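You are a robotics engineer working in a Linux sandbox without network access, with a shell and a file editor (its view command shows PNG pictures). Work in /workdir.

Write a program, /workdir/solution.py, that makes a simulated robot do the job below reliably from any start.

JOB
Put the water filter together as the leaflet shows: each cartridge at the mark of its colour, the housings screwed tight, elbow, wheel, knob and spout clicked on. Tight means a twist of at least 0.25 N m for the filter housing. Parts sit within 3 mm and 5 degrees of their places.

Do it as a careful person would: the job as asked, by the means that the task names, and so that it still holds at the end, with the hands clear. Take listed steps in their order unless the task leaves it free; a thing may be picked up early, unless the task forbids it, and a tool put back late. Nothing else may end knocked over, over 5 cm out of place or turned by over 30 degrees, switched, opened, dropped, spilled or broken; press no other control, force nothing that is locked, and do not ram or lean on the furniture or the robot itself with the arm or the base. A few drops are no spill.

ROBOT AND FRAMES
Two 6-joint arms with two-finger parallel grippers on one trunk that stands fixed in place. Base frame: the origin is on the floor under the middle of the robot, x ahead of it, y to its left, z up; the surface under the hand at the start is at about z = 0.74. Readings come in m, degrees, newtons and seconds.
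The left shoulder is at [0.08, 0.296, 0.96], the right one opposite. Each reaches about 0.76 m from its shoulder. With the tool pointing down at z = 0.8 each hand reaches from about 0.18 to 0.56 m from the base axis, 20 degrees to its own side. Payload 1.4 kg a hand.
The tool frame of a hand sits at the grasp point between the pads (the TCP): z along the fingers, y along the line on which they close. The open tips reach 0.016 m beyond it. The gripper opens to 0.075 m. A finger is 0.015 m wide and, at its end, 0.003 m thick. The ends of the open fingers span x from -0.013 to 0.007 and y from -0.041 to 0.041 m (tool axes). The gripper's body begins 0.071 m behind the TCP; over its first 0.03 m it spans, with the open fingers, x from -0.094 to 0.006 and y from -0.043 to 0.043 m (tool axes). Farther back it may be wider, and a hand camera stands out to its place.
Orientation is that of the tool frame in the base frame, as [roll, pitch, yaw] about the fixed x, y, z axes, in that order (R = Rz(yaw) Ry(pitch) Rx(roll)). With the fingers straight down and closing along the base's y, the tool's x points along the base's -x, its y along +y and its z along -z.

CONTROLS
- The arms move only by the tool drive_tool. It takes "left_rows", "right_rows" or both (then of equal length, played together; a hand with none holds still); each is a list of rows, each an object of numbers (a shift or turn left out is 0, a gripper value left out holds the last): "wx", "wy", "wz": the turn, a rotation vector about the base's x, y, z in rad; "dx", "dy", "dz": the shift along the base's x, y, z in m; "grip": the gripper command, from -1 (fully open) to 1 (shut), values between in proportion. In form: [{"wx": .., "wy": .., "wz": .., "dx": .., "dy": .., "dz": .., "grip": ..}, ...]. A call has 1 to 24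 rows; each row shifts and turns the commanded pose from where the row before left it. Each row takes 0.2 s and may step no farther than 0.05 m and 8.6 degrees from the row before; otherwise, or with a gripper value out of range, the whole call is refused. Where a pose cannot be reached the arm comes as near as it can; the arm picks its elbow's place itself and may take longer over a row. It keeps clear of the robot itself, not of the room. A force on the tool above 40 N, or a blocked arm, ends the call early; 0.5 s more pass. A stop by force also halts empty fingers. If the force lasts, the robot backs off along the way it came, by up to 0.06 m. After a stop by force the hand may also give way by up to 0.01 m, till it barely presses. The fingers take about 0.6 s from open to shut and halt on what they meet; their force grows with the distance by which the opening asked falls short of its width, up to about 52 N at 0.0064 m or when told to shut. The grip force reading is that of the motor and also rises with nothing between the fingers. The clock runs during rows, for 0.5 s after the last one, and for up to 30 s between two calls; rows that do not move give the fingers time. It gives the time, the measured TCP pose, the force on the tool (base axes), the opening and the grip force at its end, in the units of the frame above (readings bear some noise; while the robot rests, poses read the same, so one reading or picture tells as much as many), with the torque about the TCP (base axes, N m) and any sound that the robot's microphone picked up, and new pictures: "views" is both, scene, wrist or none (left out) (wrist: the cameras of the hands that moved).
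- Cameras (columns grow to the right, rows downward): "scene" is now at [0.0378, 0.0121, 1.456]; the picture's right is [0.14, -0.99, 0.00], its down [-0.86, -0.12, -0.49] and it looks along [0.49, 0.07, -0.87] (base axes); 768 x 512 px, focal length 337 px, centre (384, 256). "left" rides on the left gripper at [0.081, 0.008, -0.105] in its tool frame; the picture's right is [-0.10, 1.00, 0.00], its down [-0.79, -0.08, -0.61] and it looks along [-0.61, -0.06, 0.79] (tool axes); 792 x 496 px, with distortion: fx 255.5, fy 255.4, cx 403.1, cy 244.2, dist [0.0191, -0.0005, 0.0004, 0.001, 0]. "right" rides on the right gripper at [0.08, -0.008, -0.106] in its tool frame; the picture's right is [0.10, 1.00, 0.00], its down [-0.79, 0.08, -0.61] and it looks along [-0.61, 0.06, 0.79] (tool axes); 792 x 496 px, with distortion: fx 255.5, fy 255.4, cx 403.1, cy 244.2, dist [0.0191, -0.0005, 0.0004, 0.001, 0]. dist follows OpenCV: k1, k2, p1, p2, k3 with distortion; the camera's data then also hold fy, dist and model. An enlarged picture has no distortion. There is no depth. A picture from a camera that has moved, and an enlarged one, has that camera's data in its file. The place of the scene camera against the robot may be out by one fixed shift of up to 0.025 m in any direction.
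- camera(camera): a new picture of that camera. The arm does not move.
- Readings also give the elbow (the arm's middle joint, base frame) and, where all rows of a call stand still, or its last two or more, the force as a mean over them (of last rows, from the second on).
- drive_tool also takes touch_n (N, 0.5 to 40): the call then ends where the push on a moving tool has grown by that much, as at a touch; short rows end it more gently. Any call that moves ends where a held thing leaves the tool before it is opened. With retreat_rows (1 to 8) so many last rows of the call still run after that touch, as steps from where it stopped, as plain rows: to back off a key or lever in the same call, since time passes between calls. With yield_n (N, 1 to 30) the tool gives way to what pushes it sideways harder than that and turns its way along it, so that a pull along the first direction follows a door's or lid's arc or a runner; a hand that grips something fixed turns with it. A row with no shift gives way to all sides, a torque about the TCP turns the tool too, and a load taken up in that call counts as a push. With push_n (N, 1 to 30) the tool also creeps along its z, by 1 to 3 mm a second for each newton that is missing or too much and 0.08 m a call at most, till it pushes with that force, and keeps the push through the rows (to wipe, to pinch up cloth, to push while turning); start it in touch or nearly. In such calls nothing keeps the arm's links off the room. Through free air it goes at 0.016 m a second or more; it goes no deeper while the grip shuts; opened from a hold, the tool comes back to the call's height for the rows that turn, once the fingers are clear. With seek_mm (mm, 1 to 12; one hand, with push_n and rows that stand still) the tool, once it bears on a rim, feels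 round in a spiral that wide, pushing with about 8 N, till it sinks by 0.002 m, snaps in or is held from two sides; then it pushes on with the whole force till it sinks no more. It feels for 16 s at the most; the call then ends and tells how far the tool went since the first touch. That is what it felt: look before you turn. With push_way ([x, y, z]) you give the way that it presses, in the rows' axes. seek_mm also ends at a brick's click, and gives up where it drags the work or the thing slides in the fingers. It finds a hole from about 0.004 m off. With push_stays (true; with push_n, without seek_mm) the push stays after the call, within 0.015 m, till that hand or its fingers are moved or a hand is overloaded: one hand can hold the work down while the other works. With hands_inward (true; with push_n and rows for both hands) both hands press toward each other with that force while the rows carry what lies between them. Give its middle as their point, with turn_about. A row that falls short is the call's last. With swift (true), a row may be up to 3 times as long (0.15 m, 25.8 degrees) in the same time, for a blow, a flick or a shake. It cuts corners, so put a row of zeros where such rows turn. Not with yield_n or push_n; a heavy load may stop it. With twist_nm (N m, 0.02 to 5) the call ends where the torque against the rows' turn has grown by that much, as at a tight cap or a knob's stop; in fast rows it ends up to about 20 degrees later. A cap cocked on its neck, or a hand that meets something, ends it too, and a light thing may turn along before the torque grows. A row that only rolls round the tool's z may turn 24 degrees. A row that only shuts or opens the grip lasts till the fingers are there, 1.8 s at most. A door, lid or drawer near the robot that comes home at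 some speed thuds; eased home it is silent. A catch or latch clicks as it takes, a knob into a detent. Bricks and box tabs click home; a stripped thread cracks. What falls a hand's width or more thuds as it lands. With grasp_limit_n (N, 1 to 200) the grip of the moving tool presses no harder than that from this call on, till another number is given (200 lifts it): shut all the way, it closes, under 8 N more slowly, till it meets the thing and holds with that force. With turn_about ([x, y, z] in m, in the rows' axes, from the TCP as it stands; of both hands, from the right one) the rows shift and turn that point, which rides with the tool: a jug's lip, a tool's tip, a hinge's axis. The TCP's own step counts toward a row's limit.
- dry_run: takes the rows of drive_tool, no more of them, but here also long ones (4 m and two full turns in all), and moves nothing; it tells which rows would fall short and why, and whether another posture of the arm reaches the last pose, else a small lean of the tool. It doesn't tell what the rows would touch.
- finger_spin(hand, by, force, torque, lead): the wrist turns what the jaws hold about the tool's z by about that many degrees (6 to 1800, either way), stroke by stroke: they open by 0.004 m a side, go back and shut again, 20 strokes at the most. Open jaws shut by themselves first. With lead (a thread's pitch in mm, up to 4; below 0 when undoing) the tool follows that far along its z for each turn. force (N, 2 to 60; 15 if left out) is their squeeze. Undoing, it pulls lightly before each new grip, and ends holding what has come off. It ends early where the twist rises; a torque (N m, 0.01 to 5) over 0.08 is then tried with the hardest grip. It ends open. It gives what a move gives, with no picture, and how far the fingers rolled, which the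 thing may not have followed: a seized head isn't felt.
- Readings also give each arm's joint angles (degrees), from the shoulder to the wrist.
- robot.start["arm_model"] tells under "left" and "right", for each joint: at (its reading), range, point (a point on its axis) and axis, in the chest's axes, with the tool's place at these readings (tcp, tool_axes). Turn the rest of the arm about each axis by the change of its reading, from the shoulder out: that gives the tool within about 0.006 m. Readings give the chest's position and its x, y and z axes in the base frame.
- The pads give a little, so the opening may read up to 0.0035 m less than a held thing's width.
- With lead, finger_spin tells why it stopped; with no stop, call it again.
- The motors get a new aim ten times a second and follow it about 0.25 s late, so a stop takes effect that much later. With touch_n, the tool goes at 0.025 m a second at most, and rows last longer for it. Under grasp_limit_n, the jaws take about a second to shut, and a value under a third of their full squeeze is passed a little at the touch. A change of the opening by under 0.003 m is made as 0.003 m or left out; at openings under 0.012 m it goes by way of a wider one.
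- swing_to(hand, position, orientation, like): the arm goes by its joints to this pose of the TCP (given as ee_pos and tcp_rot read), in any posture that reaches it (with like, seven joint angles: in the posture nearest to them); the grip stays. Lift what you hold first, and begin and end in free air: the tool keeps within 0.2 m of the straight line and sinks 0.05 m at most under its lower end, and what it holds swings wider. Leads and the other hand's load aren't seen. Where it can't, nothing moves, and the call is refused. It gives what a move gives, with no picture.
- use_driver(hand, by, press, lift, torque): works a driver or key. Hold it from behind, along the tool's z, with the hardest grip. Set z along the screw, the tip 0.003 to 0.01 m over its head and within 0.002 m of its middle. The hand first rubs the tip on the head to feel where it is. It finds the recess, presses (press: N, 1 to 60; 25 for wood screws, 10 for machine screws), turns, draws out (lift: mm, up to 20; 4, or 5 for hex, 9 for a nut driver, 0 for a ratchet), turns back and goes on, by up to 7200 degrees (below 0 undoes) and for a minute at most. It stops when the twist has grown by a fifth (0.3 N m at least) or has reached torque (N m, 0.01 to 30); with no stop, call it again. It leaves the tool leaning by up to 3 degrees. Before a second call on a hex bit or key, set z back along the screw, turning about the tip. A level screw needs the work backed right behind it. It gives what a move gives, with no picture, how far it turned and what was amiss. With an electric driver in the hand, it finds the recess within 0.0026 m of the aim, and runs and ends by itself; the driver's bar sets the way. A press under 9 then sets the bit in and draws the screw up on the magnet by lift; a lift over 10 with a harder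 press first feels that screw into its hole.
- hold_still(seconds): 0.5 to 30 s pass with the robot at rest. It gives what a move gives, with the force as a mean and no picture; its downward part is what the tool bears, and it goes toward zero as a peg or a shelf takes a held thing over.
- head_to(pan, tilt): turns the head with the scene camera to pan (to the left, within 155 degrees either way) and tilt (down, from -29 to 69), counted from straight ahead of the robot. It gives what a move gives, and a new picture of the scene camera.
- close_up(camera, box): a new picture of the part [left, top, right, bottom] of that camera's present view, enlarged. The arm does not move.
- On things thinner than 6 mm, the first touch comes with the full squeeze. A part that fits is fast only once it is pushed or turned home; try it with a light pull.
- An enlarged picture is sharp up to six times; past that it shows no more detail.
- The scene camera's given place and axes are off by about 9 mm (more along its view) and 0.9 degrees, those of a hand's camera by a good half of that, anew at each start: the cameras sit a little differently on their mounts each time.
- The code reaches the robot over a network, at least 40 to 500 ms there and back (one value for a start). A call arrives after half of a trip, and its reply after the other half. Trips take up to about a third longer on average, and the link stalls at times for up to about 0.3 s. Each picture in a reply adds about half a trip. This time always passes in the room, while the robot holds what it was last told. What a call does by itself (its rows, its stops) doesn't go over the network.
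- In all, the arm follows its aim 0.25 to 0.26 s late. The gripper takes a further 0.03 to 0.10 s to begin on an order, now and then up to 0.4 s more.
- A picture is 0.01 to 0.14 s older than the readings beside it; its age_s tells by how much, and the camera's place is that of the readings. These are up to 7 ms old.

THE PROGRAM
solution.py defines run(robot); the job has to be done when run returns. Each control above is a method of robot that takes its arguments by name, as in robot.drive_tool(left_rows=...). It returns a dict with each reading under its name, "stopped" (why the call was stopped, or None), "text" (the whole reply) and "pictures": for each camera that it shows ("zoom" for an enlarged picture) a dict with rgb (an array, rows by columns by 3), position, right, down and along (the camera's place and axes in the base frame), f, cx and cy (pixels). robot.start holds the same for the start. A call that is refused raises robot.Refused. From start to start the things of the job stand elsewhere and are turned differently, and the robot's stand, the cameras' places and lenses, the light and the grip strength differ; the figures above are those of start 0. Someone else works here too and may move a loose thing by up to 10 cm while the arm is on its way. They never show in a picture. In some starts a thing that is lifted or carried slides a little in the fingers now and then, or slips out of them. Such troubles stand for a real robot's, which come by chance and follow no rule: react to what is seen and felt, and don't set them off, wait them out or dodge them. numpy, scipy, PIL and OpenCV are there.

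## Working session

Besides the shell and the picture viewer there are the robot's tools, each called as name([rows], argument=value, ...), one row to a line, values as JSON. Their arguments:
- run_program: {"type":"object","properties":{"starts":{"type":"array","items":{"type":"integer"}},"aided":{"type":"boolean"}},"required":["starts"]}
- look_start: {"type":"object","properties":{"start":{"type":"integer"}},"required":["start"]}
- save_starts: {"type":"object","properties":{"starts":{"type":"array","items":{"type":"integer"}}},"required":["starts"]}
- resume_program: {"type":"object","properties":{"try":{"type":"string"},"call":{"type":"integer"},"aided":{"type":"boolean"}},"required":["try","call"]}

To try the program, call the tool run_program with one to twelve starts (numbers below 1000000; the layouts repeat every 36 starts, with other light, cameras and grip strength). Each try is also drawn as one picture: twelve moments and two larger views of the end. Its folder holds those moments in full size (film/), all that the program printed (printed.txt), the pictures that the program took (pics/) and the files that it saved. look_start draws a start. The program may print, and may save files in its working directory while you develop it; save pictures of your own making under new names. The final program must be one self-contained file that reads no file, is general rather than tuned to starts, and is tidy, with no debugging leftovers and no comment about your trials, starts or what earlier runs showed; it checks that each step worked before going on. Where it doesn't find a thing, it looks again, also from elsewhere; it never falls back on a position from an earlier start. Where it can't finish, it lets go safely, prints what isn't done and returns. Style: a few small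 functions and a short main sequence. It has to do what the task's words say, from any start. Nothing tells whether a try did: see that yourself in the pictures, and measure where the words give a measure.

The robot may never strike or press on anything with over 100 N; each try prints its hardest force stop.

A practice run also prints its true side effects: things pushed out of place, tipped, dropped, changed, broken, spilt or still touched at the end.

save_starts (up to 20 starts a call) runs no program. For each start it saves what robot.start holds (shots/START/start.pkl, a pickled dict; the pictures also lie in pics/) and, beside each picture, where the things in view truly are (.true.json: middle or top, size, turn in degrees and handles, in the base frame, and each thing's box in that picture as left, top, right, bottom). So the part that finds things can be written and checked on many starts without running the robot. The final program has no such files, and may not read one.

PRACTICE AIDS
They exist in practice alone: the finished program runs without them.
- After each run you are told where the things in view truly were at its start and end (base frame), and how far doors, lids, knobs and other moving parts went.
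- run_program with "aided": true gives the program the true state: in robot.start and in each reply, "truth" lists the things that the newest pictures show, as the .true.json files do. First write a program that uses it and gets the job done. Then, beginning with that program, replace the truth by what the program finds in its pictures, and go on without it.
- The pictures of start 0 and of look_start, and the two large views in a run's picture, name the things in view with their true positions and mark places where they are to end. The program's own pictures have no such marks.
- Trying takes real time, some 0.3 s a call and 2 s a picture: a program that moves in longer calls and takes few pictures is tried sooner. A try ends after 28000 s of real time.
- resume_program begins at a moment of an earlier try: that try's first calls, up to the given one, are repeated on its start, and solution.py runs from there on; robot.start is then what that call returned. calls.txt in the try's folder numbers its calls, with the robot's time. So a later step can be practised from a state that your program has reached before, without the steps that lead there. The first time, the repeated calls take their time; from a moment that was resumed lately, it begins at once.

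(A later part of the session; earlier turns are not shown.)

```bash
cd /workdir && cat tmp/lg.sh; W=170 tmp/lg.sh 026_start2 | grep -v "  fit" | head -230
```

```text
#!/bin/bash
grep -v "fit \(find\|sight\)" /workdir/runs/$1/log.txt | cut -c1-${W:-200}
[26 12s] marks [[0.42, 0.15, -0.14], [-0.82, 0.12, -0.1], [-0.24, -0.4, -0.48]]
[65 101s] checkpoint 0 call 65
[65 101s] === STEP 0 ring
[65 101s] take ring left h-0 l31 [ 0.  27.4  2. ]
[75 117s] gripped ring 2.3 err [-0.84 -0.91 -0.1 ]
[78 121s] bring True h-25 l30 [0.54 0.07 0.79]
[85 127s] lined up off [ 0.6  -0.23  0.9 ] tilt [ 0.12 -0.01  0.03] F [ 3.1 -0.6  0.1] M [-0.02  0.   -0.02] w 2.3
[89 131s] inspected off [-0.85  0.04  1.74] tilt [  0.13  -0.25 119.98] F [-1.6  0.  -1. ] M [ 0.05 -0.02  0.  ] w 13.3
[89 131s] checkpoint 1 call 89
[89 131s] === STEP 1 ring
[89 131s] take ring left h-0 l21 [ 0.  27.4  2. ]
[96 141s] gripped ring 2.3 err [-0.27  0.34  0.45]
[99 145s] bring True h-10 l20 [0.53 0.16 0.79]
[106 151s] lined up off [-0.21  0.16  0.43] tilt [ 0.1  -0.05  0.02] F [-2.5  0.7 -0.4] M [ 0.01 -0.02 -0.02] w 2.3
[110 155s] inspected off [-0.35 -0.71 10.07] tilt [-10.33   9.83  61.31] F [ 0.4 -0.7 -1.2] M [ 0.01 -0.03 -0.01] w 13.3
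[110 155s] push down left h-98 l30
[117 166s] pushed [-0.39 -0.37  9.52] [ 0.  -1.   4.1]
[122 171s] inspected off [-0.73  0.06  9.28] tilt [  14.88  -15.06 -118.35] F [-4.7 -0.4 -0.8] M [-0.01  0.03  0.05] w 51.4
[122 171s] push down left h-10 l30
[130 183s] pushed [ 0.48 -0.55  2.93] [-1.8  1.   3.5]
[135 187s] inspected off [-0.38 -0.74  0.95] tilt [ 0.63 -0.24  0.  ] F [-3.9  1.1 -0.7] M [-0.04 -0.06  0.04] w 51.4
[135 187s] checkpoint 2 call 135
[135 187s] === STEP 2 ring
[135 187s] take ring left h-0 l21 [ 0.  27.4  2. ]
[142 197s] gripped ring 2.3 err [ 1.69  0.39 -0.14]
[145 201s] bring True h5 l20 [0.53 0.24 0.8 ]
[153 208s] lined up off [-0.31 -0.39 -0.35] tilt [ 0.02  0.14 -0.03] F [ 3.4 -0.4 -0.5] M [0.02 0.07 0.05] w 2.3
[157 211s] inspected off [0.08 0.03 0.4 ] tilt [ 0.56 -0.06  0.  ] F [-0.2  0.3 -0.8] M [-0.01 -0.04  0.01] w 13.3
[157 211s] checkpoint 3 call 157
[157 211s] === STEP 3 green cartridge
[157 211s] take green cartridge left h30 l45 [ 0.  0. 68.]
[167 225s] gripped green cartridge 36.2 err [-1.05 -0.07  0.53]
[170 229s] bring True h-25 l45 [0.54 0.07 0.78]
[178 239s] lined up off [ 0.02  0.28 28.43] tilt [ 0.11 -0.04  0.28] F [-2.4  1.6 -0.7] M [-0.01 -0.01 -0.05] w 36.2
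[179 240s]    down 25 [ 0.32 -0.39 26.62] [-1.8  1.6 -1.6]
[180 240s]    down 22 [-0.19 -0.45 23.92] [-0.2 -0.3  0.5]
[181 241s]    down 19 [ 0.25 -0.5  20.85] [ 0.4 -0.5 -1. ]
[182 242s]    down 16 [-1.33  0.6  17.67] [0.  0.2 1.5]
[183 243s]    down 13 [-0.84  0.48 13.79] [ 0.   0.  -0.2]
[184 244s]    down 10 [-0.75  0.64 10.78] [ 0.  -0.9 -1. ]
[185 245s]    down 7 [-0.86  0.49  8.37] [0.2 0.2 0.2]
[186 246s]    down 4 [-1.06  0.73  4.18] [ 0.2 -0.4  0.1]
[187 246s]    down 1 [-0.94  0.61  1.4 ] [-0.1  0.   0.9]
[188 247s]    down -2 [-0.97  0.6   0.81] [-1.6  0.4  1.4]
[189 248s]    down -5 [-0.94  0.78  0.42] [-1.3 -0.2  5. ]
[190 249s]    down -8 [-0.85  0.68  0.52] [-1.9  1.4  4.1]
[192 252s] press 14 off [-5.34 -1.54 -1.75] tilt [-0.22  0.82  0.4 ] F [-3.2  0.3 11.6] M [-0.07 -0.11 -0.02] w 36.2
[193 254s] relaxed off [-1.62 -0.92  0.84] tilt [-0.47  0.35  0.33] F [-2.   1.2  0.4] M [-0.01 -0.05  0.02] w 36.2
[197 258s] measured off [-1.27 -1.04  0.22] tilt [-0.25  0.5  -0.01] F [0.1 0.3 0.1] M [ 0.02 -0.01 -0.04] w 44.2
[197 258s] checkpoint 4 call 197
[197 258s] === STEP 4 black cartridge
[197 258s] take black cartridge left h15 l45 [ 0.  0. 68.]
[205 270s] gripped black cartridge 37.0 err [ 0.3  -0.4   0.47]
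[208 275s] bring True h-10 l45 [0.53 0.15 0.77]
[216 282s] lined up off [ 0.07 -0.04 29.12] tilt [ 0.01 -0.07  0.04] F [-1.   0.9 -0.7] M [-0.02  0.02 -0.05] w 37.0
[217 284s]    down 25 [ 0.87 -0.24 27.74] [ 0.2  0.8 -0.1]
[218 284s]    down 22 [ 1.36 -0.65 23.63] [ 0.2 -0.5 -0.5]
[219 285s]    down 19 [ 1.35 -0.73 21.95] [-0.8 -0.2  1.2]
[220 286s]    down 16 [ 1.25 -0.73 21.85] [-1.1 -0.3  2.8]
[221 287s]    down 13 [ 1.05 -0.83 21.15] [-4.   1.9  3.9]
[222 288s]    down 10 [ 0.86 -1.18 21.17] [-2.3  0.9  5.8]
[223 289s]    down 7 [ 1.06 -0.77 20.97] [-4.   0.7  7.4]
[224 289s]    down 4 [ 2.25 -1.34 20.73] [-3.8  1.5  7.4]
[225 290s]    down 1 [ 2.56 -1.47 20.45] [-4.8  1.5  8.1]
[226 291s]    down -2 [ 3.95 -1.85 19.83] [-4.5  1.9  8.3]
[227 292s]    down -5 [ 5.95 -1.64 19.22] [-5.6  0.5  9.1]
[228 293s]    down -8 [ 8.83 -2.58 18.52] [-6.6  2.3  9.6]
[234 299s] lined up off [ 0.52 -0.1  27.06] tilt [-0.27 -0.01 -0.04] F [ 1.1 -0.3 -1.2] M [ 0.02  0.04 -0.01] w 37.0
[235 300s]    down 25 [-0.49  0.06 25.59] [ 0.6  0.2 -0.9]
[236 300s]    down 22 [ 0.5  -0.52 25.64] [0.2 0.2 0.6]
[237 301s]    down 19 [ 0.69 -0.4  23.76] [-0.1  0.4 -0.7]
[238 302s]    down 16 [ 1.   -0.56 20.99] [-0.2  0.1 -0.2]
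[239 303s]    down 13 [ 2.22  0.12 19.93] [0.1 0.3 1. ]
[240 304s]    down 10 [ 2.32  0.37 19.66] [-1.3  0.5  3. ]
[241 305s]    down 7 [ 2.53  0.88 19.16] [-1.8  0.9  4.9]
[242 306s]    down 4 [ 2.63  0.66 19.18] [-2.8  1.1  6.4]
[243 306s]    down 1 [ 3.13  0.83 18.91] [-3.8  0.5  7.2]
[244 307s]    down -2 [ 3.91  0.55 18.78] [-4.   1.9  8.4]
[245 308s]    down -5 [ 4.7   0.18 18.44] [-4.5  0.9  8.3]
[246 309s]    down -8 [ 6.09 -0.09 17.99] [-6.2  0.4  9.8]
[253 315s] lined up off [ 0.13 -0.56 27.94] tilt [ 0.12 -0.12 -0.06] F [ 1.  -0.9 -1. ] M [-0.01  0.02 -0.02] w 37.0
[254 316s]    down 25 [ 1.77 -2.17 29.49] [ 0.5  0.5 -0.1]
[255 317s]    down 22 [ 1.09 -1.19 25.68] [-4.3  1.2 -0.6]
[256 318s]    down 19 [ 0.91  0.24 22.98] [-2.7  0.5 -0.6]
[257 318s]    down 16 [ 0.79 -0.78 21.  ] [-0.7  0.2 -0.5]
[258 319s]    down 13 [ 1.28 -1.06 19.61] [-1.5  0.5  1.5]
[259 320s]    down 10 [ 1.48 -0.67 19.42] [-2.1  0.1  2.8]
[260 321s]    down 7 [ 1.59 -0.39 19.13] [-3.4  0.4  5.1]
[261 322s]    down 4 [ 1.68 -0.92 19.14] [-3.5  0.2  8.4]
[262 323s]    down 1 [ 2.1   0.19 18.65] [-5.5  0.7  9.7]
[263 324s]    down -2 [ 2.58 -0.38 18.7 ] [-6.   1.1  7.6]
[264 324s]    down -5 [ 3.47 -0.72 18.35] [-7.   2.   8.6]
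[265 325s]    down -8 [10.6  -1.92 15.81] [-3.7  0.6  6.3]
[272 331s] lined up off [-0.11  0.66 28.97] tilt [0.12 0.   0.05] F [ 1.6  0.  -0.9] M [0.01 0.01 0.02] w 37.0
[273 332s]    down 25 [ 2.57 -0.63 29.  ] [-0.2  0.  -0.4]
[274 333s]    down 22 [ 1.28 -0.2  25.32] [ 0.3  0.  -0.6]
[275 334s]    down 19 [ 1.86 -0.8  22.94] [-0.2  0.2  0.3]
[276 335s]    down 16 [ 3.04 -1.43 21.86] [-0.2  0.1  0.4]
[277 336s]    down 13 [ 4.91 -1.54 20.19] [-0.7 -0.4 -2.2]
[278 337s]    down 10 [ 4.98 -2.97 18.48] [-1.   0.   0.3]
[279 338s]    down 7 [ 4.67 -3.41 18.06] [-2.7  1.8  2.9]
[280 338s]    down 4 [ 4.77 -3.33 17.88] [-3.   0.6  6. ]
[281 339s]    down 1 [ 5.07 -3.36 17.7 ] [-4.1  0.3  5.9]
[282 340s]    down -2 [ 6.15 -3.79 17.03] [-4.4 -0.3  6.5]
[283 341s]    down -5 [ 8.42 -4.16 16.18] [-3.6  1.3  6.6]
[284 342s]    down -8 [10.4  -5.06 15.44] [-5.1  0.5  8.3]
[292 348s] lined up off [ 0.25 -0.42 28.09] tilt [ 0.11 -0.01 -0.14] F [-3.7  0.8  0.7] M [ 0.04  0.03 -0.03] w 36.8
[293 349s]    down 25 [ 0.75 -0.15 27.99] [0.6 0.2 0.9]
[294 350s]    down 22 [ 1.34 -0.35 24.7 ] [-0.1  0.4  1. ]
[295 351s]    down 19 [ 2.52 -0.   23.93] [-1.8  0.8  0.9]
[296 352s]    down 16 [ 4.77 -1.39 23.35] [ 0.8  0.4 -0.1]
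[297 353s]    down 13 [ 6.62 -2.78 22.39] [-2.7  1.6  0.8]
[298 354s]    down 10 [ 8.1  -2.92 20.73] [ 0.6 -0.8  0.4]
[299 354s]    down 7 [ 9.48 -2.7  18.26] [-0.5  0.2  1.7]
[300 355s]    down 4 [ 8.34 -4.78 14.56] [-1.   0.6  0.8]
[301 356s]    down 1 [ 8.44 -4.67 11.77] [ 0.6  0.6 -0.1]
[302 357s]    down -2 [ 8.74 -4.25 10.71] [ 0.  -0.5  2.7]
[303 358s]    down -5 [ 8.84 -4.01 10.52] [-1.   0.7  3.3]
[304 359s]    down -8 [ 9.05 -3.55 10.13] [-5.8  1.2  5.4]
[306 362s] press 14 off [2.95 4.3  7.23] tilt [ 1.31 -0.56 -0.  ] F [-2.7  0.6 13.1] M [0.06 0.17 0.  ] w 36.8
[307 364s] relaxed off [2.07 7.09 9.31] tilt [ 2.11 -0.68  0.36] F [-3.3  0.6  3.1] M [-0.01 -0.02  0.03] w 36.8
[311 368s] measured off [-0.14 -1.28  0.15] tilt [0.   0.02 0.  ] F [ 0.4 -1.  -2.3] M [ 0.   -0.02 -0.01] w 43.8
[311 368s] checkpoint 5 call 311
[311 368s] === STEP 5 white cartridge
[311 368s] take white cartridge left h15 l45 [ 0.  0. 68.]
[319 380s] gripped white cartridge 37.0 err [-2.36  0.28 -0.1 ]
[322 384s] bring True h-10 l46 [0.53 0.24 0.78]
[330 391s] lined up off [ 0.12  0.55 28.35] tilt [ 0.3  -0.2  -0.13] F [ 2.8 -0.1  0.2] M [ 0.02  0.05 -0.03] w 37.0
[331 392s]    down 25 [-0.91 -0.13 25.24] [-1.6 -0.4 -0.3]
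[332 393s]    down 22 [ 0.09  0.04 22.46] [-0.4 -0.4 -0.5]
[333 393s]    down 19 [-0.02 -0.56 19.48] [-0.2  0.7  0.1]
[334 394s]    down 16 [ 0.08 -0.15 19.18] [-1.7  0.   2.9]
[335 395s]    down 13 [-0.02  0.05 18.88] [-1.3  0.3  3.9]
[336 396s]    down 10 [-1.47  0.08  8.75] [-0.4  0.6 -0.2]
[337 397s]    down 7 [-0.24  0.51  8.11] [ 0.1  0.3 -0.5]
[338 398s]    down 4 [-0.34  0.11  5.62] [-0.5  0.3  0.9]
[339 398s]    down 1 [-0.65 -0.18  2.63] [ 0.3 -0.1 -0.1]
[340 399s]    down -2 [-0.45 -0.8  -0.83] [-0.5  1.3  0.3]
[341 400s]    down -5 [-0.45 -0.6  -1.03] [-1.7  0.5  2.4]
[342 401s]    down -8 [-0.14 -0.01 -1.21] [-1.7  1.2  6.1]
[344 404s] press 14 off [-3.01 -2.36 -3.26] tilt [-0.44  0.47  0.26] F [-2.1  0.2 12.4] M [-0.01  0.15  0.02] w 37.0
[345 406s] relaxed off [-0.04 -0.54 -0.52] tilt [ 0.07 -0.03  0.2 ] F [ 2.5 -0.5  0.5] M [ 0.09  0.02 -0.02] w 37.0
[349 410s] measured off [-0.52 -0.05  0.16] tilt [ 0.47  0.35 -0.01] F [ 2.4  0.7 -1. ] M [ 0.   -0.05  0.  ] w 43.9
[349 410s] checkpoint 6 call 349
[349 410s] === STEP 6 housing
[349 410s] take housing left h-16 l45 [ 0.  0. 76.]
[358 424s] gripped housing 54.1 err [-1.88 -0.83  0.23]
[361 428s] bring True h111 l-45 [0.53 0.24 0.79]
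[366 438s] bring True h111 l-48 [0.53 0.24 0.79]
[376 446s] lined up off [-0.08  0.1  81.76] tilt [ 0.02  0.02 -0.08] F [ 1.4 -0.4 -0.6] M [-0.02  0.    0.01] w 54.1
[383 453s] lined up off [-0.15 -0.78  9.35] tilt [ 0.11  0.   -0.15] F [-0.3  0.  -0.2] M [ 0.01  0.03 -0.02] w 54.1
[384 454s]    down 7 [-1.38  0.2   7.33] [ 0.1 -0.7  0.6]
[385 455s]    down 4 [-0.26 -0.07  7.33] [-1.1  0.1  0.6]
[386 456s]    down 1 [ 1.27 -0.27  7.32] [-1.8 -0.7  1.9]
[387 456s]    down -2 [ 1.59 -1.34  7.3 ] [-1.5  0.6  3.4]
[388 457s]    down -5 [ 1.84 -1.7   7.22] [-1.6  1.3  4. ]
[389 458s]    down -8 [ 1.94 -1.72  7.08] [-6.1 -0.4  4.9]
[392 463s] stroke left h50 l50 -119.99999999999999
[396 472s] SETBACK the housing is not where it was ['persist', 'screw', 'approach', 'look']
[411 479s] stroke left h50 l50 -119.99999999999999
[423 496s] measured off [-0.93 -0.13 13.79] tilt [ 0.72  0.76 -0.  ] F [0.4 0.3 0.7] M [ 0.01 -0.06 -0.02] w 52.1
[424 498s] gripped housing 36.0 err [1.62 0.79 0.4 ]
[425 503s]    turned -120 torque 0.04 False [-0.65  0.73 -2.96  1.06  0.34 -0.01] [-0.7 -0.5  1.9] [-0.06  0.01  0.03]
[429 511s] gripped housing 35.9 err [ 0.41  0.26 -0.41]
[430 516s]    turned -120 torque 0.08 False [-0.12  0.04 -1.04  0.72  0.32 -0.  ] [-0.8 -1.1  1.2] [-0.08  0.06  0.07]
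[434 524s] gripped housing 35.4 err [-1.11  0.02 -0.22]
[435 529s]    turned -119 torque -0.01 False [ 0.25 -1.36 -0.56  0.22  0.43 -0.  ] [1.7 0.8 2.9] [-0.1   0.15  0.  ]
[441 536s] measured off [ 0.49 -0.23  9.03] tilt [-0.32 -0.3  -0.  ] F [-2.7  1.3 -0.2] M [-0.04  0.02 -0.02] w 52.4
[442 539s] gripped housing 35.6 err [-1.4  -0.04 -0.72]
[443 544s]    turned -119 torque 0.10 False [ 0.12 -1.86 -0.21  0.17  0.27 -0.  ] [-3.6 -1.   2.7] [-0.17  0.15  0.08]
[447 553s] gripped housing 36.0 err [-0.31 -0.21 -1.5 ]
[448 558s]    turned -119 torque 0.03 False [-0.34  0.3  -0.48  0.17  0.27 -0.  ] [ 0.  -1.2  2.6] [-0.12  0.26  0.03]
[452 566s] gripped housing 35.8 err [-0.88 -0.09 -0.01]
[453 572s]    turned -120 torque 0.08 False [ 0.34 -1.89 -1.09  0.05  0.36 -0.  ] [-5.1 -1.3  2.1] [-0.15 -0.18  0.06]
[459 579s] measured off [ 0.67 -0.16  5.95] tilt [-0.5  -0.53 -0.  ] F [-4.9  3.1 -1. ] M [-0.06  0.   -0.03] w 52.7
[460 582s] gripped housing 35.9 err [-0.92  0.07 -0.39]
[462 591s]    turned -119 torque -0.02 False [ 0.13 -0.63 -0.81  0.32  0.01 -0.  ] [ 0.4 -0.5  1.7] [-0.09  0.12 -0.02]
[467 601s] gripped housing 36.1 err [ 0.58  0.14 -0.22]
[469 611s]    turned -120 torque -0.01 False [-0.09  0.13 -1.45  0.6   0.14 -0.  ] [-1.9  0.   2.2] [-0.05  0.06 -0.02]
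[473 619s] gripped housing 35.8 err [-1.18 -0.01 -0.33]
[475 629s]    turned -119 torque -0.02 False [ 0.13 -1.95 -0.35  0.23  0.16 -0.  ] [ 2.2 -0.8  2.9] [-0.11  0.18 -0.01]
[481 636s] measured off [ 0.73 -0.01  2.85] tilt [-0.52 -0.81 -0.  ] F [-2.1  0.7 -0.2] M [-0.01  0.01  0.04] w 52.7
[482 639s] gripped housing 35.8 err [-0.12  0.01 -0.83]
[483 642s]   !! drive_tool stopped in row 10 (left hand): the torque grew by the amount asked; the commanded pose is now the measured one {}
[483 642s]    turned -17 torque -0.00 True [ 0.31  0.87  0.53  0.45 -0.58 -0.  ] [-0.5  0.1 -0.7] [0.04 0.   0.  ]
[484 644s]    step -19.8 -17.9 torque 0.13 [-2.  -1.2  4.5] [-0.09 -0.13  0.13]
[485 644s]    step -22.3 -20.4 torque 0.36 [ 1.6 -1.7  2.5] [0.16 0.06 0.35]
[486 646s]    step -24.8 -21.9 torque 0.89 [ 5.3 -4.7  2.5] [0.43 0.33 0.85]
[492 649s] measured off [0.8  0.11 2.72] tilt [-0.36 -0.61 -0.  ] F [-3.4  2.5  0.3] M [-0.01 -0.02 -0.02] w 52.8
[494 654s] checkpoint 7 call 494
[494 654s] === STEP 7 housing
[494 654s] take housing right h-41 l45 [ 0.  0. 76.]
[503 676s] gripped housing 54.0 err [-0.71 -0.51  0.23]
[506 680s] bring False h105 l-45 [ 0.32 -0.22  0.74]
[511 693s]    down 7 [1.22 0.69 7.21] [-1.  -1.8  0.3]
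[512 694s]    down 4 [ 0.82 -0.33  4.44] [ 0.4  0.4 -0.9]
[513 694s]    down 1 [ 0.39 -0.6   2.66] [-0.3 -1.4  0.8]
[514 695s]    down -2 [ 0.78 -1.09  2.55] [-0.4  0.   1.9]
[515 696s]    down -5 [ 1.7  -3.2   1.84] [-0.2  0.7  3. ]
[519 701s] take housing left h-60 l45 [ 0.  0. 76.]
[529 728s] gripped housing 55.699999999999996 err [-2.82  0.11  0.43]
[532 732s] bring True h-10 l45 [0.53 0.16 0.79]
[543 744s] lined up off [ 0.69  0.37 83.44] tilt [ 0.18 -0.05 -0.04] F [ 0.7 -0.4 -0.5] M [0.   0.06 0.  ] w 55.7
[552 753s] lined up off [1.05 0.47 9.78] tilt [ 0.07 -0.04 -0.11] F [ 1.  -0.1 -1.2] M [-0.03  0.04 -0.01] w 55.7
[553 754s]    down 7 [ 0.89 -1.12  9.22] [ 0.5  0.1 -1. ]
[554 755s]    down 4 [ 1.74 -1.17  8.28] [ 0.6 -0.1  0. ]
[555 756s]    down 1 [ 1.7  -1.13  5.14] [-0.5  0.  -0.3]
[556 757s]    down -2 [ 1.09 -1.72  3.45] [-1.2  2.3  0.4]
[557 758s]    down -5 [ 1.4  -1.52  0.19] [-0.2 -0.1  0.5]
[558 758s]    down -8 [ 1.5  -1.42  0.29] [0.5 0.3 2.1]
[561 763s] stroke left h50 l50 -119.99999999999999
[572 776s] SETBACK the housing is not where it was ['persist', 'screw', 'measure', 'look']
[589 788s] stroke left h50 l50 -119.99999999999999
[599 804s] measured off [-1.63 -0.36 12.91] tilt [-0.26  0.06  0.01] F [ 1.  -1.1  0.9] M [ 0.02 -0.02  0.  ] w 52.7
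[600 806s] gripped housing 35.8 err [-1.16  0.63 -0.73]
[601 811s]    turned -120 torque 0.04 False [ 0.37  1.   -0.29  0.69  0.11 -0.  ] [-0.4 -0.7  2.5] [0.02 0.01 0.04]
[605 820s] gripped housing 35.4 err [-2.12  0.21  0.29]
[606 825s]    turned -119 torque 0.12 False [ 0.75 -2.33 -0.6  -0.03  0.33  0.  ] [-5.3 -0.4  2.2] [-0.35 -0.15  0.1 ]
[610 833s] gripped housing 35.6 err [-0.77 -0.11 -0.29]
[611 838s]    turned -119 torque -0.01 False [ 0.21 -0.57 -0.83  0.04  0.15 -0.  ] [-0.4 -0.3  1.4] [-0.12  0.17 -0.01]
[617 845s] measured off [-0.28 -0.93  8.94] tilt [-0.76 -0.3   0.  ] F [ 1.5  0.3 -0.5] M [-0.03  0.02 -0.04] w 52.6
[619 849s] gripped housing 35.9 err [-0.85 -0.25 -0.17]
[620 854s]    turned -119 torque 0.11 False [ 0.61 -1.29 -1.14 -0.02  0.06  0.  ] [-0.9 -0.9  2.8] [-0.13  0.28  0.1 ]
[624 862s] gripped housing 36.1 err [-0.38 -0.22 -0.14]
[625 868s]    turned -119 torque 0.09 False [ 0.43  0.18 -1.35  0.37 -0.24 -0.  ] [-1.3 -0.9  2. ] [-0.1   0.2   0.08]
[629 876s] gripped housing 36.1 err [0.13 0.14 0.27]
[630 881s]    turned -119 torque 0.04 False [ 0.51 -0.34 -2.17  0.17  0.15 -0.  ] [-4.8 -0.4  1.9] [-0.05 -0.07  0.01]
[636 888s] measured off [-0.89 -0.83  6.08] tilt [-0.76 -0.18  0.  ] F [-4.   4.1 -0.6] M [0.03 0.   0.01] w 52.1
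[637 891s] gripped housing 35.8 err [-0.94  0.02 -1.  ]
[639 901s]    turned -119 torque -0.01 False [-0.07 -1.08 -0.69 -0.22  0.24  0.  ] [ 0.  -1.   1.9] [-0.12  0.1  -0.01]
```

```bash
cd /workdir && grep -n "seek_mm\|push_n" exp/*.py | cut -c1-220; cat exp/e20.py; ls tmp | head -120; W=170 tmp/lg.sh 026_start2 | grep -v "  fit" | sed -n 270,460p
```

```text
exp/e20.py:28:    raw(arm, [{}] * 2, push_n=force, seek_mm=4, push_way=[0, 0, -1])
exp/e20.py:32:        raw(arm, [{}] * 12, push_n=25, push_way=[0, 0, -1])


def tiles(cell):
    cell.head.turn(0, 53)
    r = cell.robot.camera(camera='scene')
    out = [r['pictures']['scene']]
    for top in (96, 224, 352):
        for left in (0, 192, 384, 576):
            out.append(cell.robot.close_up(camera='scene', box=[left, top, left + 192, top + 128])['pictures']['zoom'])
    pickle.dump((out, r.get('truth')), open('tiles.pkl', 'wb'))


def raw(arm, rows, **k):
    r = arm.cell.robot.drive_tool(**{arm.name + '_rows': rows}, **k)
    for a in arm.cell.arms: a.note(r)
    arm.aim = arm.q
    arm.heard += r.get('heard') or ''
    say('RAW', k, '|', r['text'][:r['text'].find('time_s')][:500].replace('\n', ' '), '|', r.get('stopped'), r.get('heard'))
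    return r


def trial(thing, seat, depth, off):
    base = thing.cell.base
    arm, turned = fetch(thing, seat, depth)
    line_up(arm, shift(*off) @ turned, depth + 3 * MM)
    say('q', arm.q / DEG)
    force = 14 if thing.kind in CARTRIDGES else 22
    raw(arm, [{}] * 2, push_n=force, seek_mm=4, push_way=[0, 0, -1])
    state(arm, thing, turned, 'sought')
    listen(arm, thing)
    if not thing.fast and thing.kind not in CARTRIDGES:
        raw(arm, [{}] * 12, push_n=25, push_way=[0, 0, -1])
        state(arm, thing, turned, 'pushed')
    arm.jaws(0)
    state(arm, thing, turned, 'after')
    let_go(arm, base)
    thing.local = turned
    say('RESULT', thing.kind.name, measure(arm, thing, turned, doubt((1, 1, 5), (1.5, 1.5, 3))) / np.repeat((MM, DEG), 3))


def run(robot):
    cell = Cell(robot)
    DEV['draw'] = False
    for arm in cell.arms:
        park(arm, CLUTTER)
    tiles(cell)
    if start_no() not in (7, 9, 10, 11):
        return
    get_ready(cell)
    if any(t.local is None for t in cell.things):
        say('missing', [t.kind.name for t in cell.things if t.local is None])
    plan = steps(cell)
    for i, off in ((4, (0, 0, 0)), (10, (1.5, 0, 0)), (11, (0, 2, 0)), (12, (0, 0, 0))):
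        f, thing, seat = plan[i]
        say('=== STEP', i, thing.kind.name)
        try:
            if thing.local is not None:
                trial(thing, seat, f.keywords['depth'], off)
        except Setback as e:
            say('SETBACK', e)
            if any(a.held for a in cell.arms): break
a.txt
b.txt
dev.py
ed.py
emu.py
hb.pkl
kin3.pkl
lg.sh
m.jpg
m.png
m2.jpg
m2.png
mont.py
names.py
o0.jpg
o1.jpg
o2.jpg
o3.jpg
pics.py
plot.py
s1.jpg
s10.jpg
s11.jpg
s12.jpg
s13.jpg
s14.jpg
s15.jpg
s16.jpg
s17.jpg
s6.jpg
s7.jpg
s9.jpg
t1.py
t10.py
t11.py
t12.py
t13.py
t14.py
t15.py
t16.py
t17.py
t18.py
t19.py
t2.py
t20.py
t21.py
t22.py
t23.py
t24.py
t3.py
t30.py
t31.py
t4.py
t40.py
t41.py
t42.py
t43.py
t5.py
t50.py
t51.py
t52.py
t53.py
t54.py
t6.py
t7.py
t8.py
t9.py
u.py
[762 1106s] gripped housing 35.9 err [-1.46 -1.02  1.01]
[763 1110s]    turned -92 torque 0.08 False [ 0.98 -2.65 -1.5  -0.34  0.04  0.  ] [-2.7 -0.4  1.1] [-0.17  0.22  0.07]
[767 1118s] gripped housing 36.2 err [-0.82 -0.82  0.19]
[768 1122s]    turned -92 torque -0.03 False [ 0.11 -2.52 -1.15 -0.3  -0.12  0.  ] [-4.1  1.7  2.2] [-0.17  0.42 -0.04]
[774 1128s] measured off [ 0.71 -1.11  9.84] tilt [-0.78 -0.07 -0.  ] F [-0.8  1.7 -0.1] M [ 0.    0.   -0.04] w 52.1
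[775 1130s] gripped housing 36.0 err [-1.34 -0.65  0.91]
[776 1134s]    turned -92 torque 0.05 False [ 0.97 -1.55 -0.98 -0.25 -0.24  0.  ] [ 3.5 -2.2  1.8] [-0.11  0.38  0.06]
[780 1142s] gripped housing 36.0 err [-0.28 -0.58 -1.27]
[781 1146s]    turned -92 torque 0.11 False [-0.33 -0.57 -0.47  0.07  0.04 -0.  ] [-3.5  0.3  1.7] [-0.17  0.22  0.09]
[785 1153s] gripped housing 36.4 err [-0.2  -0.1   0.08]
[786 1157s]    turned -93 torque 0.07 False [ 0.52  0.05 -1.02  0.35  0.06 -0.  ] [-3.   0.4  2.3] [-0.12  0.03  0.06]
[792 1163s] measured off [ 0.86 -0.96  8.12] tilt [-0.66 -0.11 -0.  ] F [ 0.3 -0.1  0.4] M [-0.01  0.   -0.01] w 52.4
[793 1166s] gripped housing 35.9 err [-1.33 -0.43  0.17]
[794 1170s]    turned -92 torque 0.09 False [ 0.68 -1.62 -1.1  -0.4   0.19  0.  ] [-6.9  1.4  1. ] [-0.18  0.12  0.07]
[798 1177s] gripped housing 35.8 err [-0.61 -0.84 -0.88]
[799 1182s]    turned -92 torque 0.11 False [ 0.01 -0.58 -0.65 -0.41 -0.05  0.  ] [-5.   0.9  1.7] [-0.2   0.09  0.09]
[803 1189s] gripped housing 36.4 err [ 0.04 -0.26 -0.12]
[804 1193s]    turned -92 torque 0.02 False [ 0.03 -0.36 -1.35 -0.27 -0.16  0.  ] [ 0.1 -1.   2.9] [-0.07  0.36  0.02]
[809 1200s] measured off [ 0.19 -0.87  6.22] tilt [-0.6  -0.12 -0.  ] F [ 4.  -0.8  0.7] M [ 0.06  0.02 -0.03] w 52.4
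[810 1202s] gripped housing 36.0 err [ 1.35 -0.67 -0.67]
[812 1210s]    turned -92 torque 0.03 False [-0.37 -0.21 -1.5   0.5  -0.05  0.  ] [ 4.8 -0.5  3.8] [-0.03  0.36  0.05]
[816 1217s] gripped housing 36.2 err [ 0.21 -0.69 -1.53]
[818 1225s]    turned -92 torque 0.05 False [-0.69 -1.28  0.01  0.13 -0.19  0.  ] [ 6.2 -1.   4.2] [-0.05  0.3   0.07]
[822 1232s] gripped housing 36.0 err [-0.14 -0.77 -0.54]
[824 1240s]    turned -92 torque 0.02 False [-0.22 -0.88 -1.06 -0.06  0.05 -0.  ] [0.2 0.4 2.2] [-0.09  0.27  0.02]
[830 1246s] measured off [ 0.63 -1.06  3.3 ] tilt [-0.65 -0.1  -0.  ] F [-5.8  4.  -0.9] M [-0.06 -0.01 -0.05] w 51.8
[831 1249s] gripped housing 35.8 err [-1.42 -0.53 -0.23]
[833 1256s]   !! drive_tool stopped in row 6 (left hand): the torque grew by the amount asked; the commanded pose is now the measured one {}
[833 1256s]    turned -86 torque -0.01 True [ 1.36 -1.06  0.22  0.35 -0.07  0.  ] [-0.1  1.   1. ] [ 0.05 -0.02 -0.01]
[834 1257s]    step -88.2 -86.6 torque 0.50 [-7.3 -0.2  0.3] [-0.04 -0.45  0.46]
[835 1258s]    step -90.7 -88.6 torque 0.55 [-4.6 -1.5  2.7] [ 0.11 -0.34  0.53]
[841 1264s] measured off [ 0.66 -0.69  2.77] tilt [-0.44  0.03 -0.  ] F [-5.1  3.5 -0.9] M [-0.06  0.02 -0.06] w 52.8
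[843 1269s] checkpoint 9 call 843
[843 1269s] === STEP 9 elbow
[843 1269s] take elbow left h9 l0 [ 0.  0. 17.]
[852 1293s] gripped elbow 33.4 err [1.34 0.15 0.96]
[855 1297s] bring False h-30 l-0 [0.33 0.11 0.75]
[859 1303s]    down 7 [0.25 0.02 7.83] [ 0.5  0.  -0.3]
[860 1304s]    down 4 [ 0.76 -0.29  5.74] [ 0.  -0.4  0.5]
[861 1305s]    down 1 [ 0.97 -0.39  2.73] [0.6 0.3 0.6]
[862 1306s]    down -2 [ 1.38 -0.28  1.63] [-1.   0.4  1.2]
[863 1306s]    down -5 [ 1.29 -0.6   1.35] [-0.2  1.3  4.4]
[867 1311s] take elbow right h60 l48 [ 7.25  0.   25.  ]
[878 1335s] gripped elbow 32.5 err [0.74 1.12 0.55]
[881 1339s] bring False h-60 l-42 [ 0.31 -0.04  0.74]
[886 1352s]    down 7 [-0.25 -0.33  7.21] [ 0.9 -0.2  0.2]
[887 1353s]    down 4 [1.69 0.05 6.87] [ 0.8  0.5 -0.3]
[888 1354s]    down 1 [1.71 0.42 4.58] [ 0.  -0.1  0.1]
[889 1355s]    down -2 [1.75 0.7  1.19] [ 0.  -1.2  1.1]
[890 1356s]    down -5 [1.85 0.7  0.99] [-0.8 -1.   2.8]
[894 1360s] take elbow left h-59 l15 [ 7.25  0.   25.  ]
[905 1383s] gripped elbow 32.199999999999996 err [-0.45 -0.16  0.54]
[908 1387s] bring True h5 l15 [0.55 0.31 0.77]
[916 1397s] lined up off [-0.22 -0.21 16.23] tilt [ 0.1   0.09 -0.17] F [ 5.1  0.  -0.4] M [0.   0.05 0.08] w 32.2
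[917 1398s]    down 15 [-0.52 -0.37 14.92] [-0.4  0.5  1.1]
[918 1399s]    down 12 [-0.47 -0.36 13.54] [ 0.  -0.7  0.3]
[919 1399s]    down 9 [-0.74 -1.06 10.17] [-3.9 -0.6 -0.2]
[920 1400s]    down 6 [ 0.18 -0.31  9.6 ] [-1.1  1.   0.4]
[921 1401s]    down 3 [ 0.15 -1.38  5.76] [4.4 0.9 0.2]
[922 1402s]    down 0 [ 0.14 -0.67  4.07] [ 0.8 -0.6  1.3]
[923 1403s]    down -3 [ 0.03 -0.92  1.87] [ 0.9 -0.2  1.7]
[924 1404s]    down -6 [ 0.03 -1.12  1.47] [ 1.9 -0.1  4.5]
[925 1404s]    down -9 [ 0.03 -0.92  1.37] [ 1.  -0.2  4.9]
[927 1406s] press 10 off [-1.2  -1.33  0.38] tilt [-0.29  0.38  0.  ] F [-5.1 -0.3  9.1] M [ 0.   -0.1   0.03] w 32.2
[928 1408s]   !! drive_tool None {'heard': 'snap'}
[928 1408s] press 14 off [-0.58 -1.74 -0.9 ] tilt [-0.19  0.28 -0.02] F [ 0.   1.  13.9] M [-0.25 -0.09  0.04] w 32.2
[929 1409s] relaxed off [-0.44 -0.46  0.42] tilt [-0.09  0.08  0.13] F [-5.3 -0.4  1.1] M [ 0.06 -0.17  0.11] w 32.2
[933 1413s] measured off [-0.01  0.11  0.03] tilt [-0.07  0.09 -0.54] F [-0.1 -0.6 -0.2] M [-0.02  0.   -0.01] w 41.2
[933 1413s] checkpoint 10 call 933
[933 1413s] === STEP 10 wheel
[933 1413s] take wheel left h45 l0 [0. 0. 8.]
[941 1425s] gripped wheel 26.5 err [ 0.49 -0.14 -0.38]
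[944 1429s] bring True h65 l-0 [0.49 0.31 0.78]
[953 1436s] lined up off [-0.42  0.4  10.94] tilt [ 0.    0.07 -0.07] F [ 4.3  1.  -0.9] M [0.01 0.03 0.04] w 26.5
[954 1437s]    down 9 [-0.73  1.19  9.05] [ 0.4 -0.2  0.6]
[955 1438s]    down 6 [ 0.9  -0.14  8.6 ] [1.2 0.  0.2]
[956 1439s]    down 3 [2.33 0.35 8.15] [-0.2  0.2  1.3]
[957 1440s]    down 0 [2.33 0.56 8.05] [-1.  -0.4  3.9]
[958 1440s]    down -3 [ 2.43 -0.06  8.15] [2.3 2.  4.1]
[959 1441s]    down -6 [2.33 0.66 7.85] [0.7 0.3 6.2]
[964 1443s] lined up off [-0.44 -0.57 12.08] tilt [-0.16 -0.15 -0.04] F [ 0.4 -0.1 -0.6] M [-0.01  0.   -0.01] w 26.5
[965 1445s]    down 9 [-0.1   0.17 10.52] [ 0.5  1.5 -1.2]
[966 1446s]    down 6 [1.22 0.54 9.96] [-0.8  0.1 -0.3]
[967 1447s]    down 3 [1.21 0.23 7.76] [-1.3  0.1  0.8]
[968 1448s]    down 0 [ 1.21 -0.07  7.66] [ 0.  -0.9  3. ]
[969 1449s]    down -3 [1.21 0.33 7.46] [0.1 0.1 3. ]
[970 1450s]    down -6 [1.11 0.13 6.97] [0.5 0.1 5. ]
[975 1451s] lined up off [-0.16 -0.32 13.68] tilt [ 0.05  0.3  -0.04] F [ 0.2 -0.4  0.5] M [-0.02 -0.03 -0.01] w 26.5
[976 1454s]    down 9 [ 2.1   0.47 13.24] [-0.7 -0.4  0.5]
[977 1454s]    down 6 [ 2.44 -0.23 11.17] [ 0.5 -0.3  0.7]
[978 1455s]    down 3 [ 2.74 -0.24  9.17] [-1.2 -0.7 -0.1]
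[979 1456s]    down 0 [2.86 0.26 7.99] [-0.6  0.2  2.9]
[980 1457s]    down -3 [2.77 0.56 7.89] [0.5 0.  4.5]
[981 1458s]    down -6 [2.76 0.36 7.69] [2.1 1.4 6.3]
[987 1462s] lined up off [ 0.61 -0.15 12.65] tilt [0.3  0.02 0.07] F [-2.3  0.5  0. ] M [ 0.01 -0.03 -0.01] w 26.5
[988 1463s]    down 9 [ 3.06 -0.3  14.56] [-1.5 -0.6  0.1]
[989 1464s]    down 6 [ 3.61 -0.2  12.69] [-0.1 -0.1  0.7]
[990 1464s]    down 3 [ 2.41 -1.69  8.37] [-4.5 -1.4  0.6]
[991 1465s]    down 0 [ 2.52 -0.38  7.87] [-0.4  0.1  2. ]
[992 1466s]    down -3 [2.4  0.11 7.45] [ 0.4 -0.4  5.3]
[1000 1472s] lined up off [-0.03  0.6  13.59] tilt [ 0.15 -0.05 -0.04] F [-0.7 -0.6  1.4] M [0.02 0.03 0.01] w 26.5
[1001 1473s]    down 9 [ 0.21  0.08 10.1 ] [-1.9  0.   0.6]
[1002 1473s]    down 6 [ 0.96 -0.12  7.93] [0.4 0.1 1. ]
[1003 1474s]    down 3 [ 0.23 -0.13  4.72] [ 0.1 -0.3  1.4]
[1004 1475s]    down 0 [ 0.27 -1.46  1.4 ] [1.2 0.3 1.6]
[1005 1476s]    down -3 [ 0.2  -0.56  1.41] [ 0.8 -0.2  2.3]
[1006 1477s]    down -6 [ 0.3  -0.67  1.31] [-0.4 -0.2  3. ]
[1007 1478s]    down -9 [ 0.4  -0.47  0.51] [-0.6  0.8  5.3]
[1009 1480s] press 10 off [-0.79 -0.93 -0.03] tilt [-0.23  0.05 -0.09] F [-0.1  0.4 10.6] M [-0.02 -0.04 -0.01] w 26.5
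[1010 1480s] press 14 off [-0.92 -0.98 -1.05] tilt [-0.4   0.14 -0.09] F [ 0.  -0.1 15.7] M [-0.04 -0.07  0.02] w 26.5
[1011 1481s]   !! drive_tool None {'heard': 'snap'}
[1011 1481s] press 17 off [-0.56 -1.65 -1.7 ] tilt [-0.76  0.11  0.01] F [-2.   0.8 16.7] M [-0.23 -0.17  0.  ] w 26.5
[1012 1483s] relaxed off [-0.05 -0.38 -0.02] tilt [-0.39 -0.44  0.09] F [4.  1.  2.2] M [-0.12  0.18  0.01] w 26.6
[1016 1487s] measured off [-0.13  0.02 -0.19] tilt [-0.72  0.19 -0.02] F [ 2.   0.3 -0.3] M [-0.05 -0.01 -0.03] w 35.6
[1016 1487s] checkpoint 11 call 1016
[1016 1487s] === STEP 11 knob
[1016 1487s] take knob right h60 l40 [ 0.  0. 13.]
[1025 1508s] gripped knob 28.799999999999997 err [-1.42 -0.2   0.23]
[1028 1512s] bring True h35 l40 [ 0.52 -0.02  0.78]
[1035 1518s] lined up off [ 0.06 -0.23 16.43] tilt [-0.02 -0.24 -0.11] F [-0.2 -0.7  0.9] M [-0.01  0.    0.02] w 28.8
[1036 1519s]    down 13 [ 1.28  0.75 14.22] [-0.2 -0.5 -0.2]
[1037 1520s]    down 10 [ 0.48 -0.25 11.55] [0.  0.2 0.4]
[1038 1521s]    down 7 [ 0.34 -0.32  7.17] [-0.2  0.4 -0.3]
[1039 1522s]    down 4 [0.37 0.16 4.67] [-0.5 -0.9  1.6]
[1040 1522s]    down 1 [0.56 0.47 1.28] [ 0.1 -0.4  1.5]
[1041 1523s]    down -2 [0.84 0.5  0.98] [-1.4  0.   2.8]
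[1042 1524s]    down -5 [0.58 0.72 0.58] [-2.9 -1.3  5.2]
[1043 1525s]    down -8 [0.77 0.52 0.48] [-2.8 -1.   5.5]
[1045 1528s] press 10 off [ 0.69 -2.03 -2.46] tilt [-0.37  0.    0.1 ] F [-1.8 -0.2 11.5] M [-0.03  0.03  0.04] w 28.8
[1046 1529s] press 14 off [-0.84 -3.38 -3.25] tilt [-0.62  0.04  0.42] F [-0.9 -0.3 13.4] M [-0.03 -0.01  0.03] w 28.8
[1047 1530s] press 17 off [ 1.3  -1.58 -3.74] tilt [-0.63 -0.13  0.09] F [-2.3 -0.6 15.8] M [-0.02  0.01 -0.01] w 28.8
[1048 1530s]   !! drive_tool None {'heard': 'snap'}
[1048 1530s] press 20 off [-2.48 -3.81 -5.15] tilt [-0.87  0.08  0.65] F [-4.4 -2.9 19.8] M [-0.15 -0.21 -0.06] w 28.8
[1049 1533s] relaxed off [-0.33  0.1  -0.1 ] tilt [-0.04  0.01  0.17] F [-2.8 -1.2  0.3] M [ 0.05 -0.04  0.03] w 28.8
[1053 1537s] measured off [-0.37 -0.21  0.09] tilt [-0.5   0.34  0.  ] F [1.1 1.  0.1] M [0.03 0.01 0.01] w 37.8
[1053 1537s] checkpoint 12 call 1053
[1053 1537s] === STEP 12 spout
[1053 1537s] take spout right h-9 l58 [ 0.  0. 54.]
[1060 1550s] gripped spout 16.799999999999997 err [-0.52 -0.36 -0.12]
[1063 1554s] bring True h-10 l60 [ 0.58 -0.02  0.78]
[1071 1561s] lined up off [ 0.27  0.2  25.17] tilt [ 0.11  0.02 -0.09] F [-4.2 -3.8  0.9] M [ 0.03 -0.05  0.02] w 16.8
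[1072 1562s]    down 23 [ 0.56 -0.77 22.58] [-1.5 -2.6  0.6]
[1073 1563s]    down 20 [ 1.43 -0.59 21.58] [-0.5  0.6  0.4]
[1074 1564s]    down 17 [ 2.01  0.14 20.68] [-1.2  1.4  2.1]
[1075 1564s]    down 14 [ 2.73 -0.14 19.48] [-3.7 -1.3  2.2]
[1076 1565s]    down 11 [ 1.88  1.33 19.27] [-1.2 -1.5  2.4]
[1077 1566s]    down 8 [ 2.27  0.84 19.29] [-2.3 -0.2  2.6]
[1078 1567s]    down 5 [ 2.42  0.32 19.29] [-3.4 -1.4  4. ]
[1079 1568s]    down 2 [ 2.8  -0.06 18.95] [-5.1 -1.   5.7]
[1080 1568s]    down -1 [ 2.9  -0.07 18.86] [-5.2 -2.   5.3]
[1081 1569s]    down -4 [ 2.95 -0.1  18.29] [-4.6 -0.4  6.1]
[1082 1570s]    down -7 [ 2.97  0.12 18.41] [-4.5 -0.5  6.3]
[1091 1577s] lined up off [-0.19  0.81 28.09] tilt [ 0.23  0.01 -0.22] F [ 3.   3.5 -1.5] M [ 0.01 -0.07 -0.03] w 16.8
[1092 1578s]    down 23 [ 0.39  0.78 26.58] [ 0.3 -0.6 -0.3]
[1093 1579s]    down 20 [ 0.56  0.98 25.87] [ 0.6  1.3 -0.3]
[1094 1580s]    down 17 [ 0.55  1.06 22.59] [-0.8 -0.4  0.2]
[1095 1581s]    down 14 [ 1.    1.36 20.89] [1.9 1.4 0.2]
[1096 1582s]    down 11 [ 0.83  0.98 17.9 ] [-0.4  0.3  0. ]
[1097 1583s]    down 8 [ 0.82  0.25 14.12] [-0.3 -0.7  0. ]
[1098 1584s]    down 5 [ 0.26  1.72 11.31] [-0.7 -0.1  0.7]
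[1099 1584s]    down 2 [1.03 0.31 7.84] [-0.8  0.1 -0.2]
[1100 1585s]    down -1 [1.28 1.27 4.93] [ 0.1  0.4 -0.5]
[1101 1586s]    down -4 [1.21 1.51 2.54] [ 0.1 -0.3 -0.9]
[1102 1587s]    down -7 [1.81 0.77 0.95] [ 2.6  2.  -0.2]
[1105 1592s] swivel 105.20133267079393 right h80 l75 [ 80.   0. 119.] -105.20133267079393
[1115 1611s] gripped spout 7.9 err [-0.01 -1.46  0.33]
[1122 1626s] measured off [-1.69 -0.95  0.34] tilt [1.66 1.62 3.51] F [ 0.5  0.5 -0.4] M [0.   0.   0.01] w 15.8
[1122 1626s] press grip right h69 l75
[1130 1644s] gripped spout 16.9 err [-0.19 -0.59 -0.03]
[1135 1649s] press 10 off [ 1.    1.19 -2.6 ] tilt [ 0.02 -0.01 -0.05] F [-0.4  0.9 10.5] M [0.01 0.09 0.04] w 16.8
[1136 1650s]   !! drive_tool None {'heard': 'snap'}
[1136 1650s] press 14 off [ 0.33  1.79 -4.46] tilt [ 0.02 -0.49 -0.31] F [-4.  -0.9 12.8] M [ 0.21  0.15 -0.05] w 16.9
[1137 1652s] relaxed off [-2.77  1.63  0.23] tilt [ 0.42 -0.04  0.3 ] F [ 1.3  0.2 -0.6] M [0.11 0.05 0.05] w 16.9
[1141 1656s] measured off [-0.67 -0.68 -1.83] tilt [-0.52  0.11  0.46] F [1.9 1.  0.9] M [ 0.    0.11 -0.07] w 25.9
[1144 1665s] cpu 95.008046764
```

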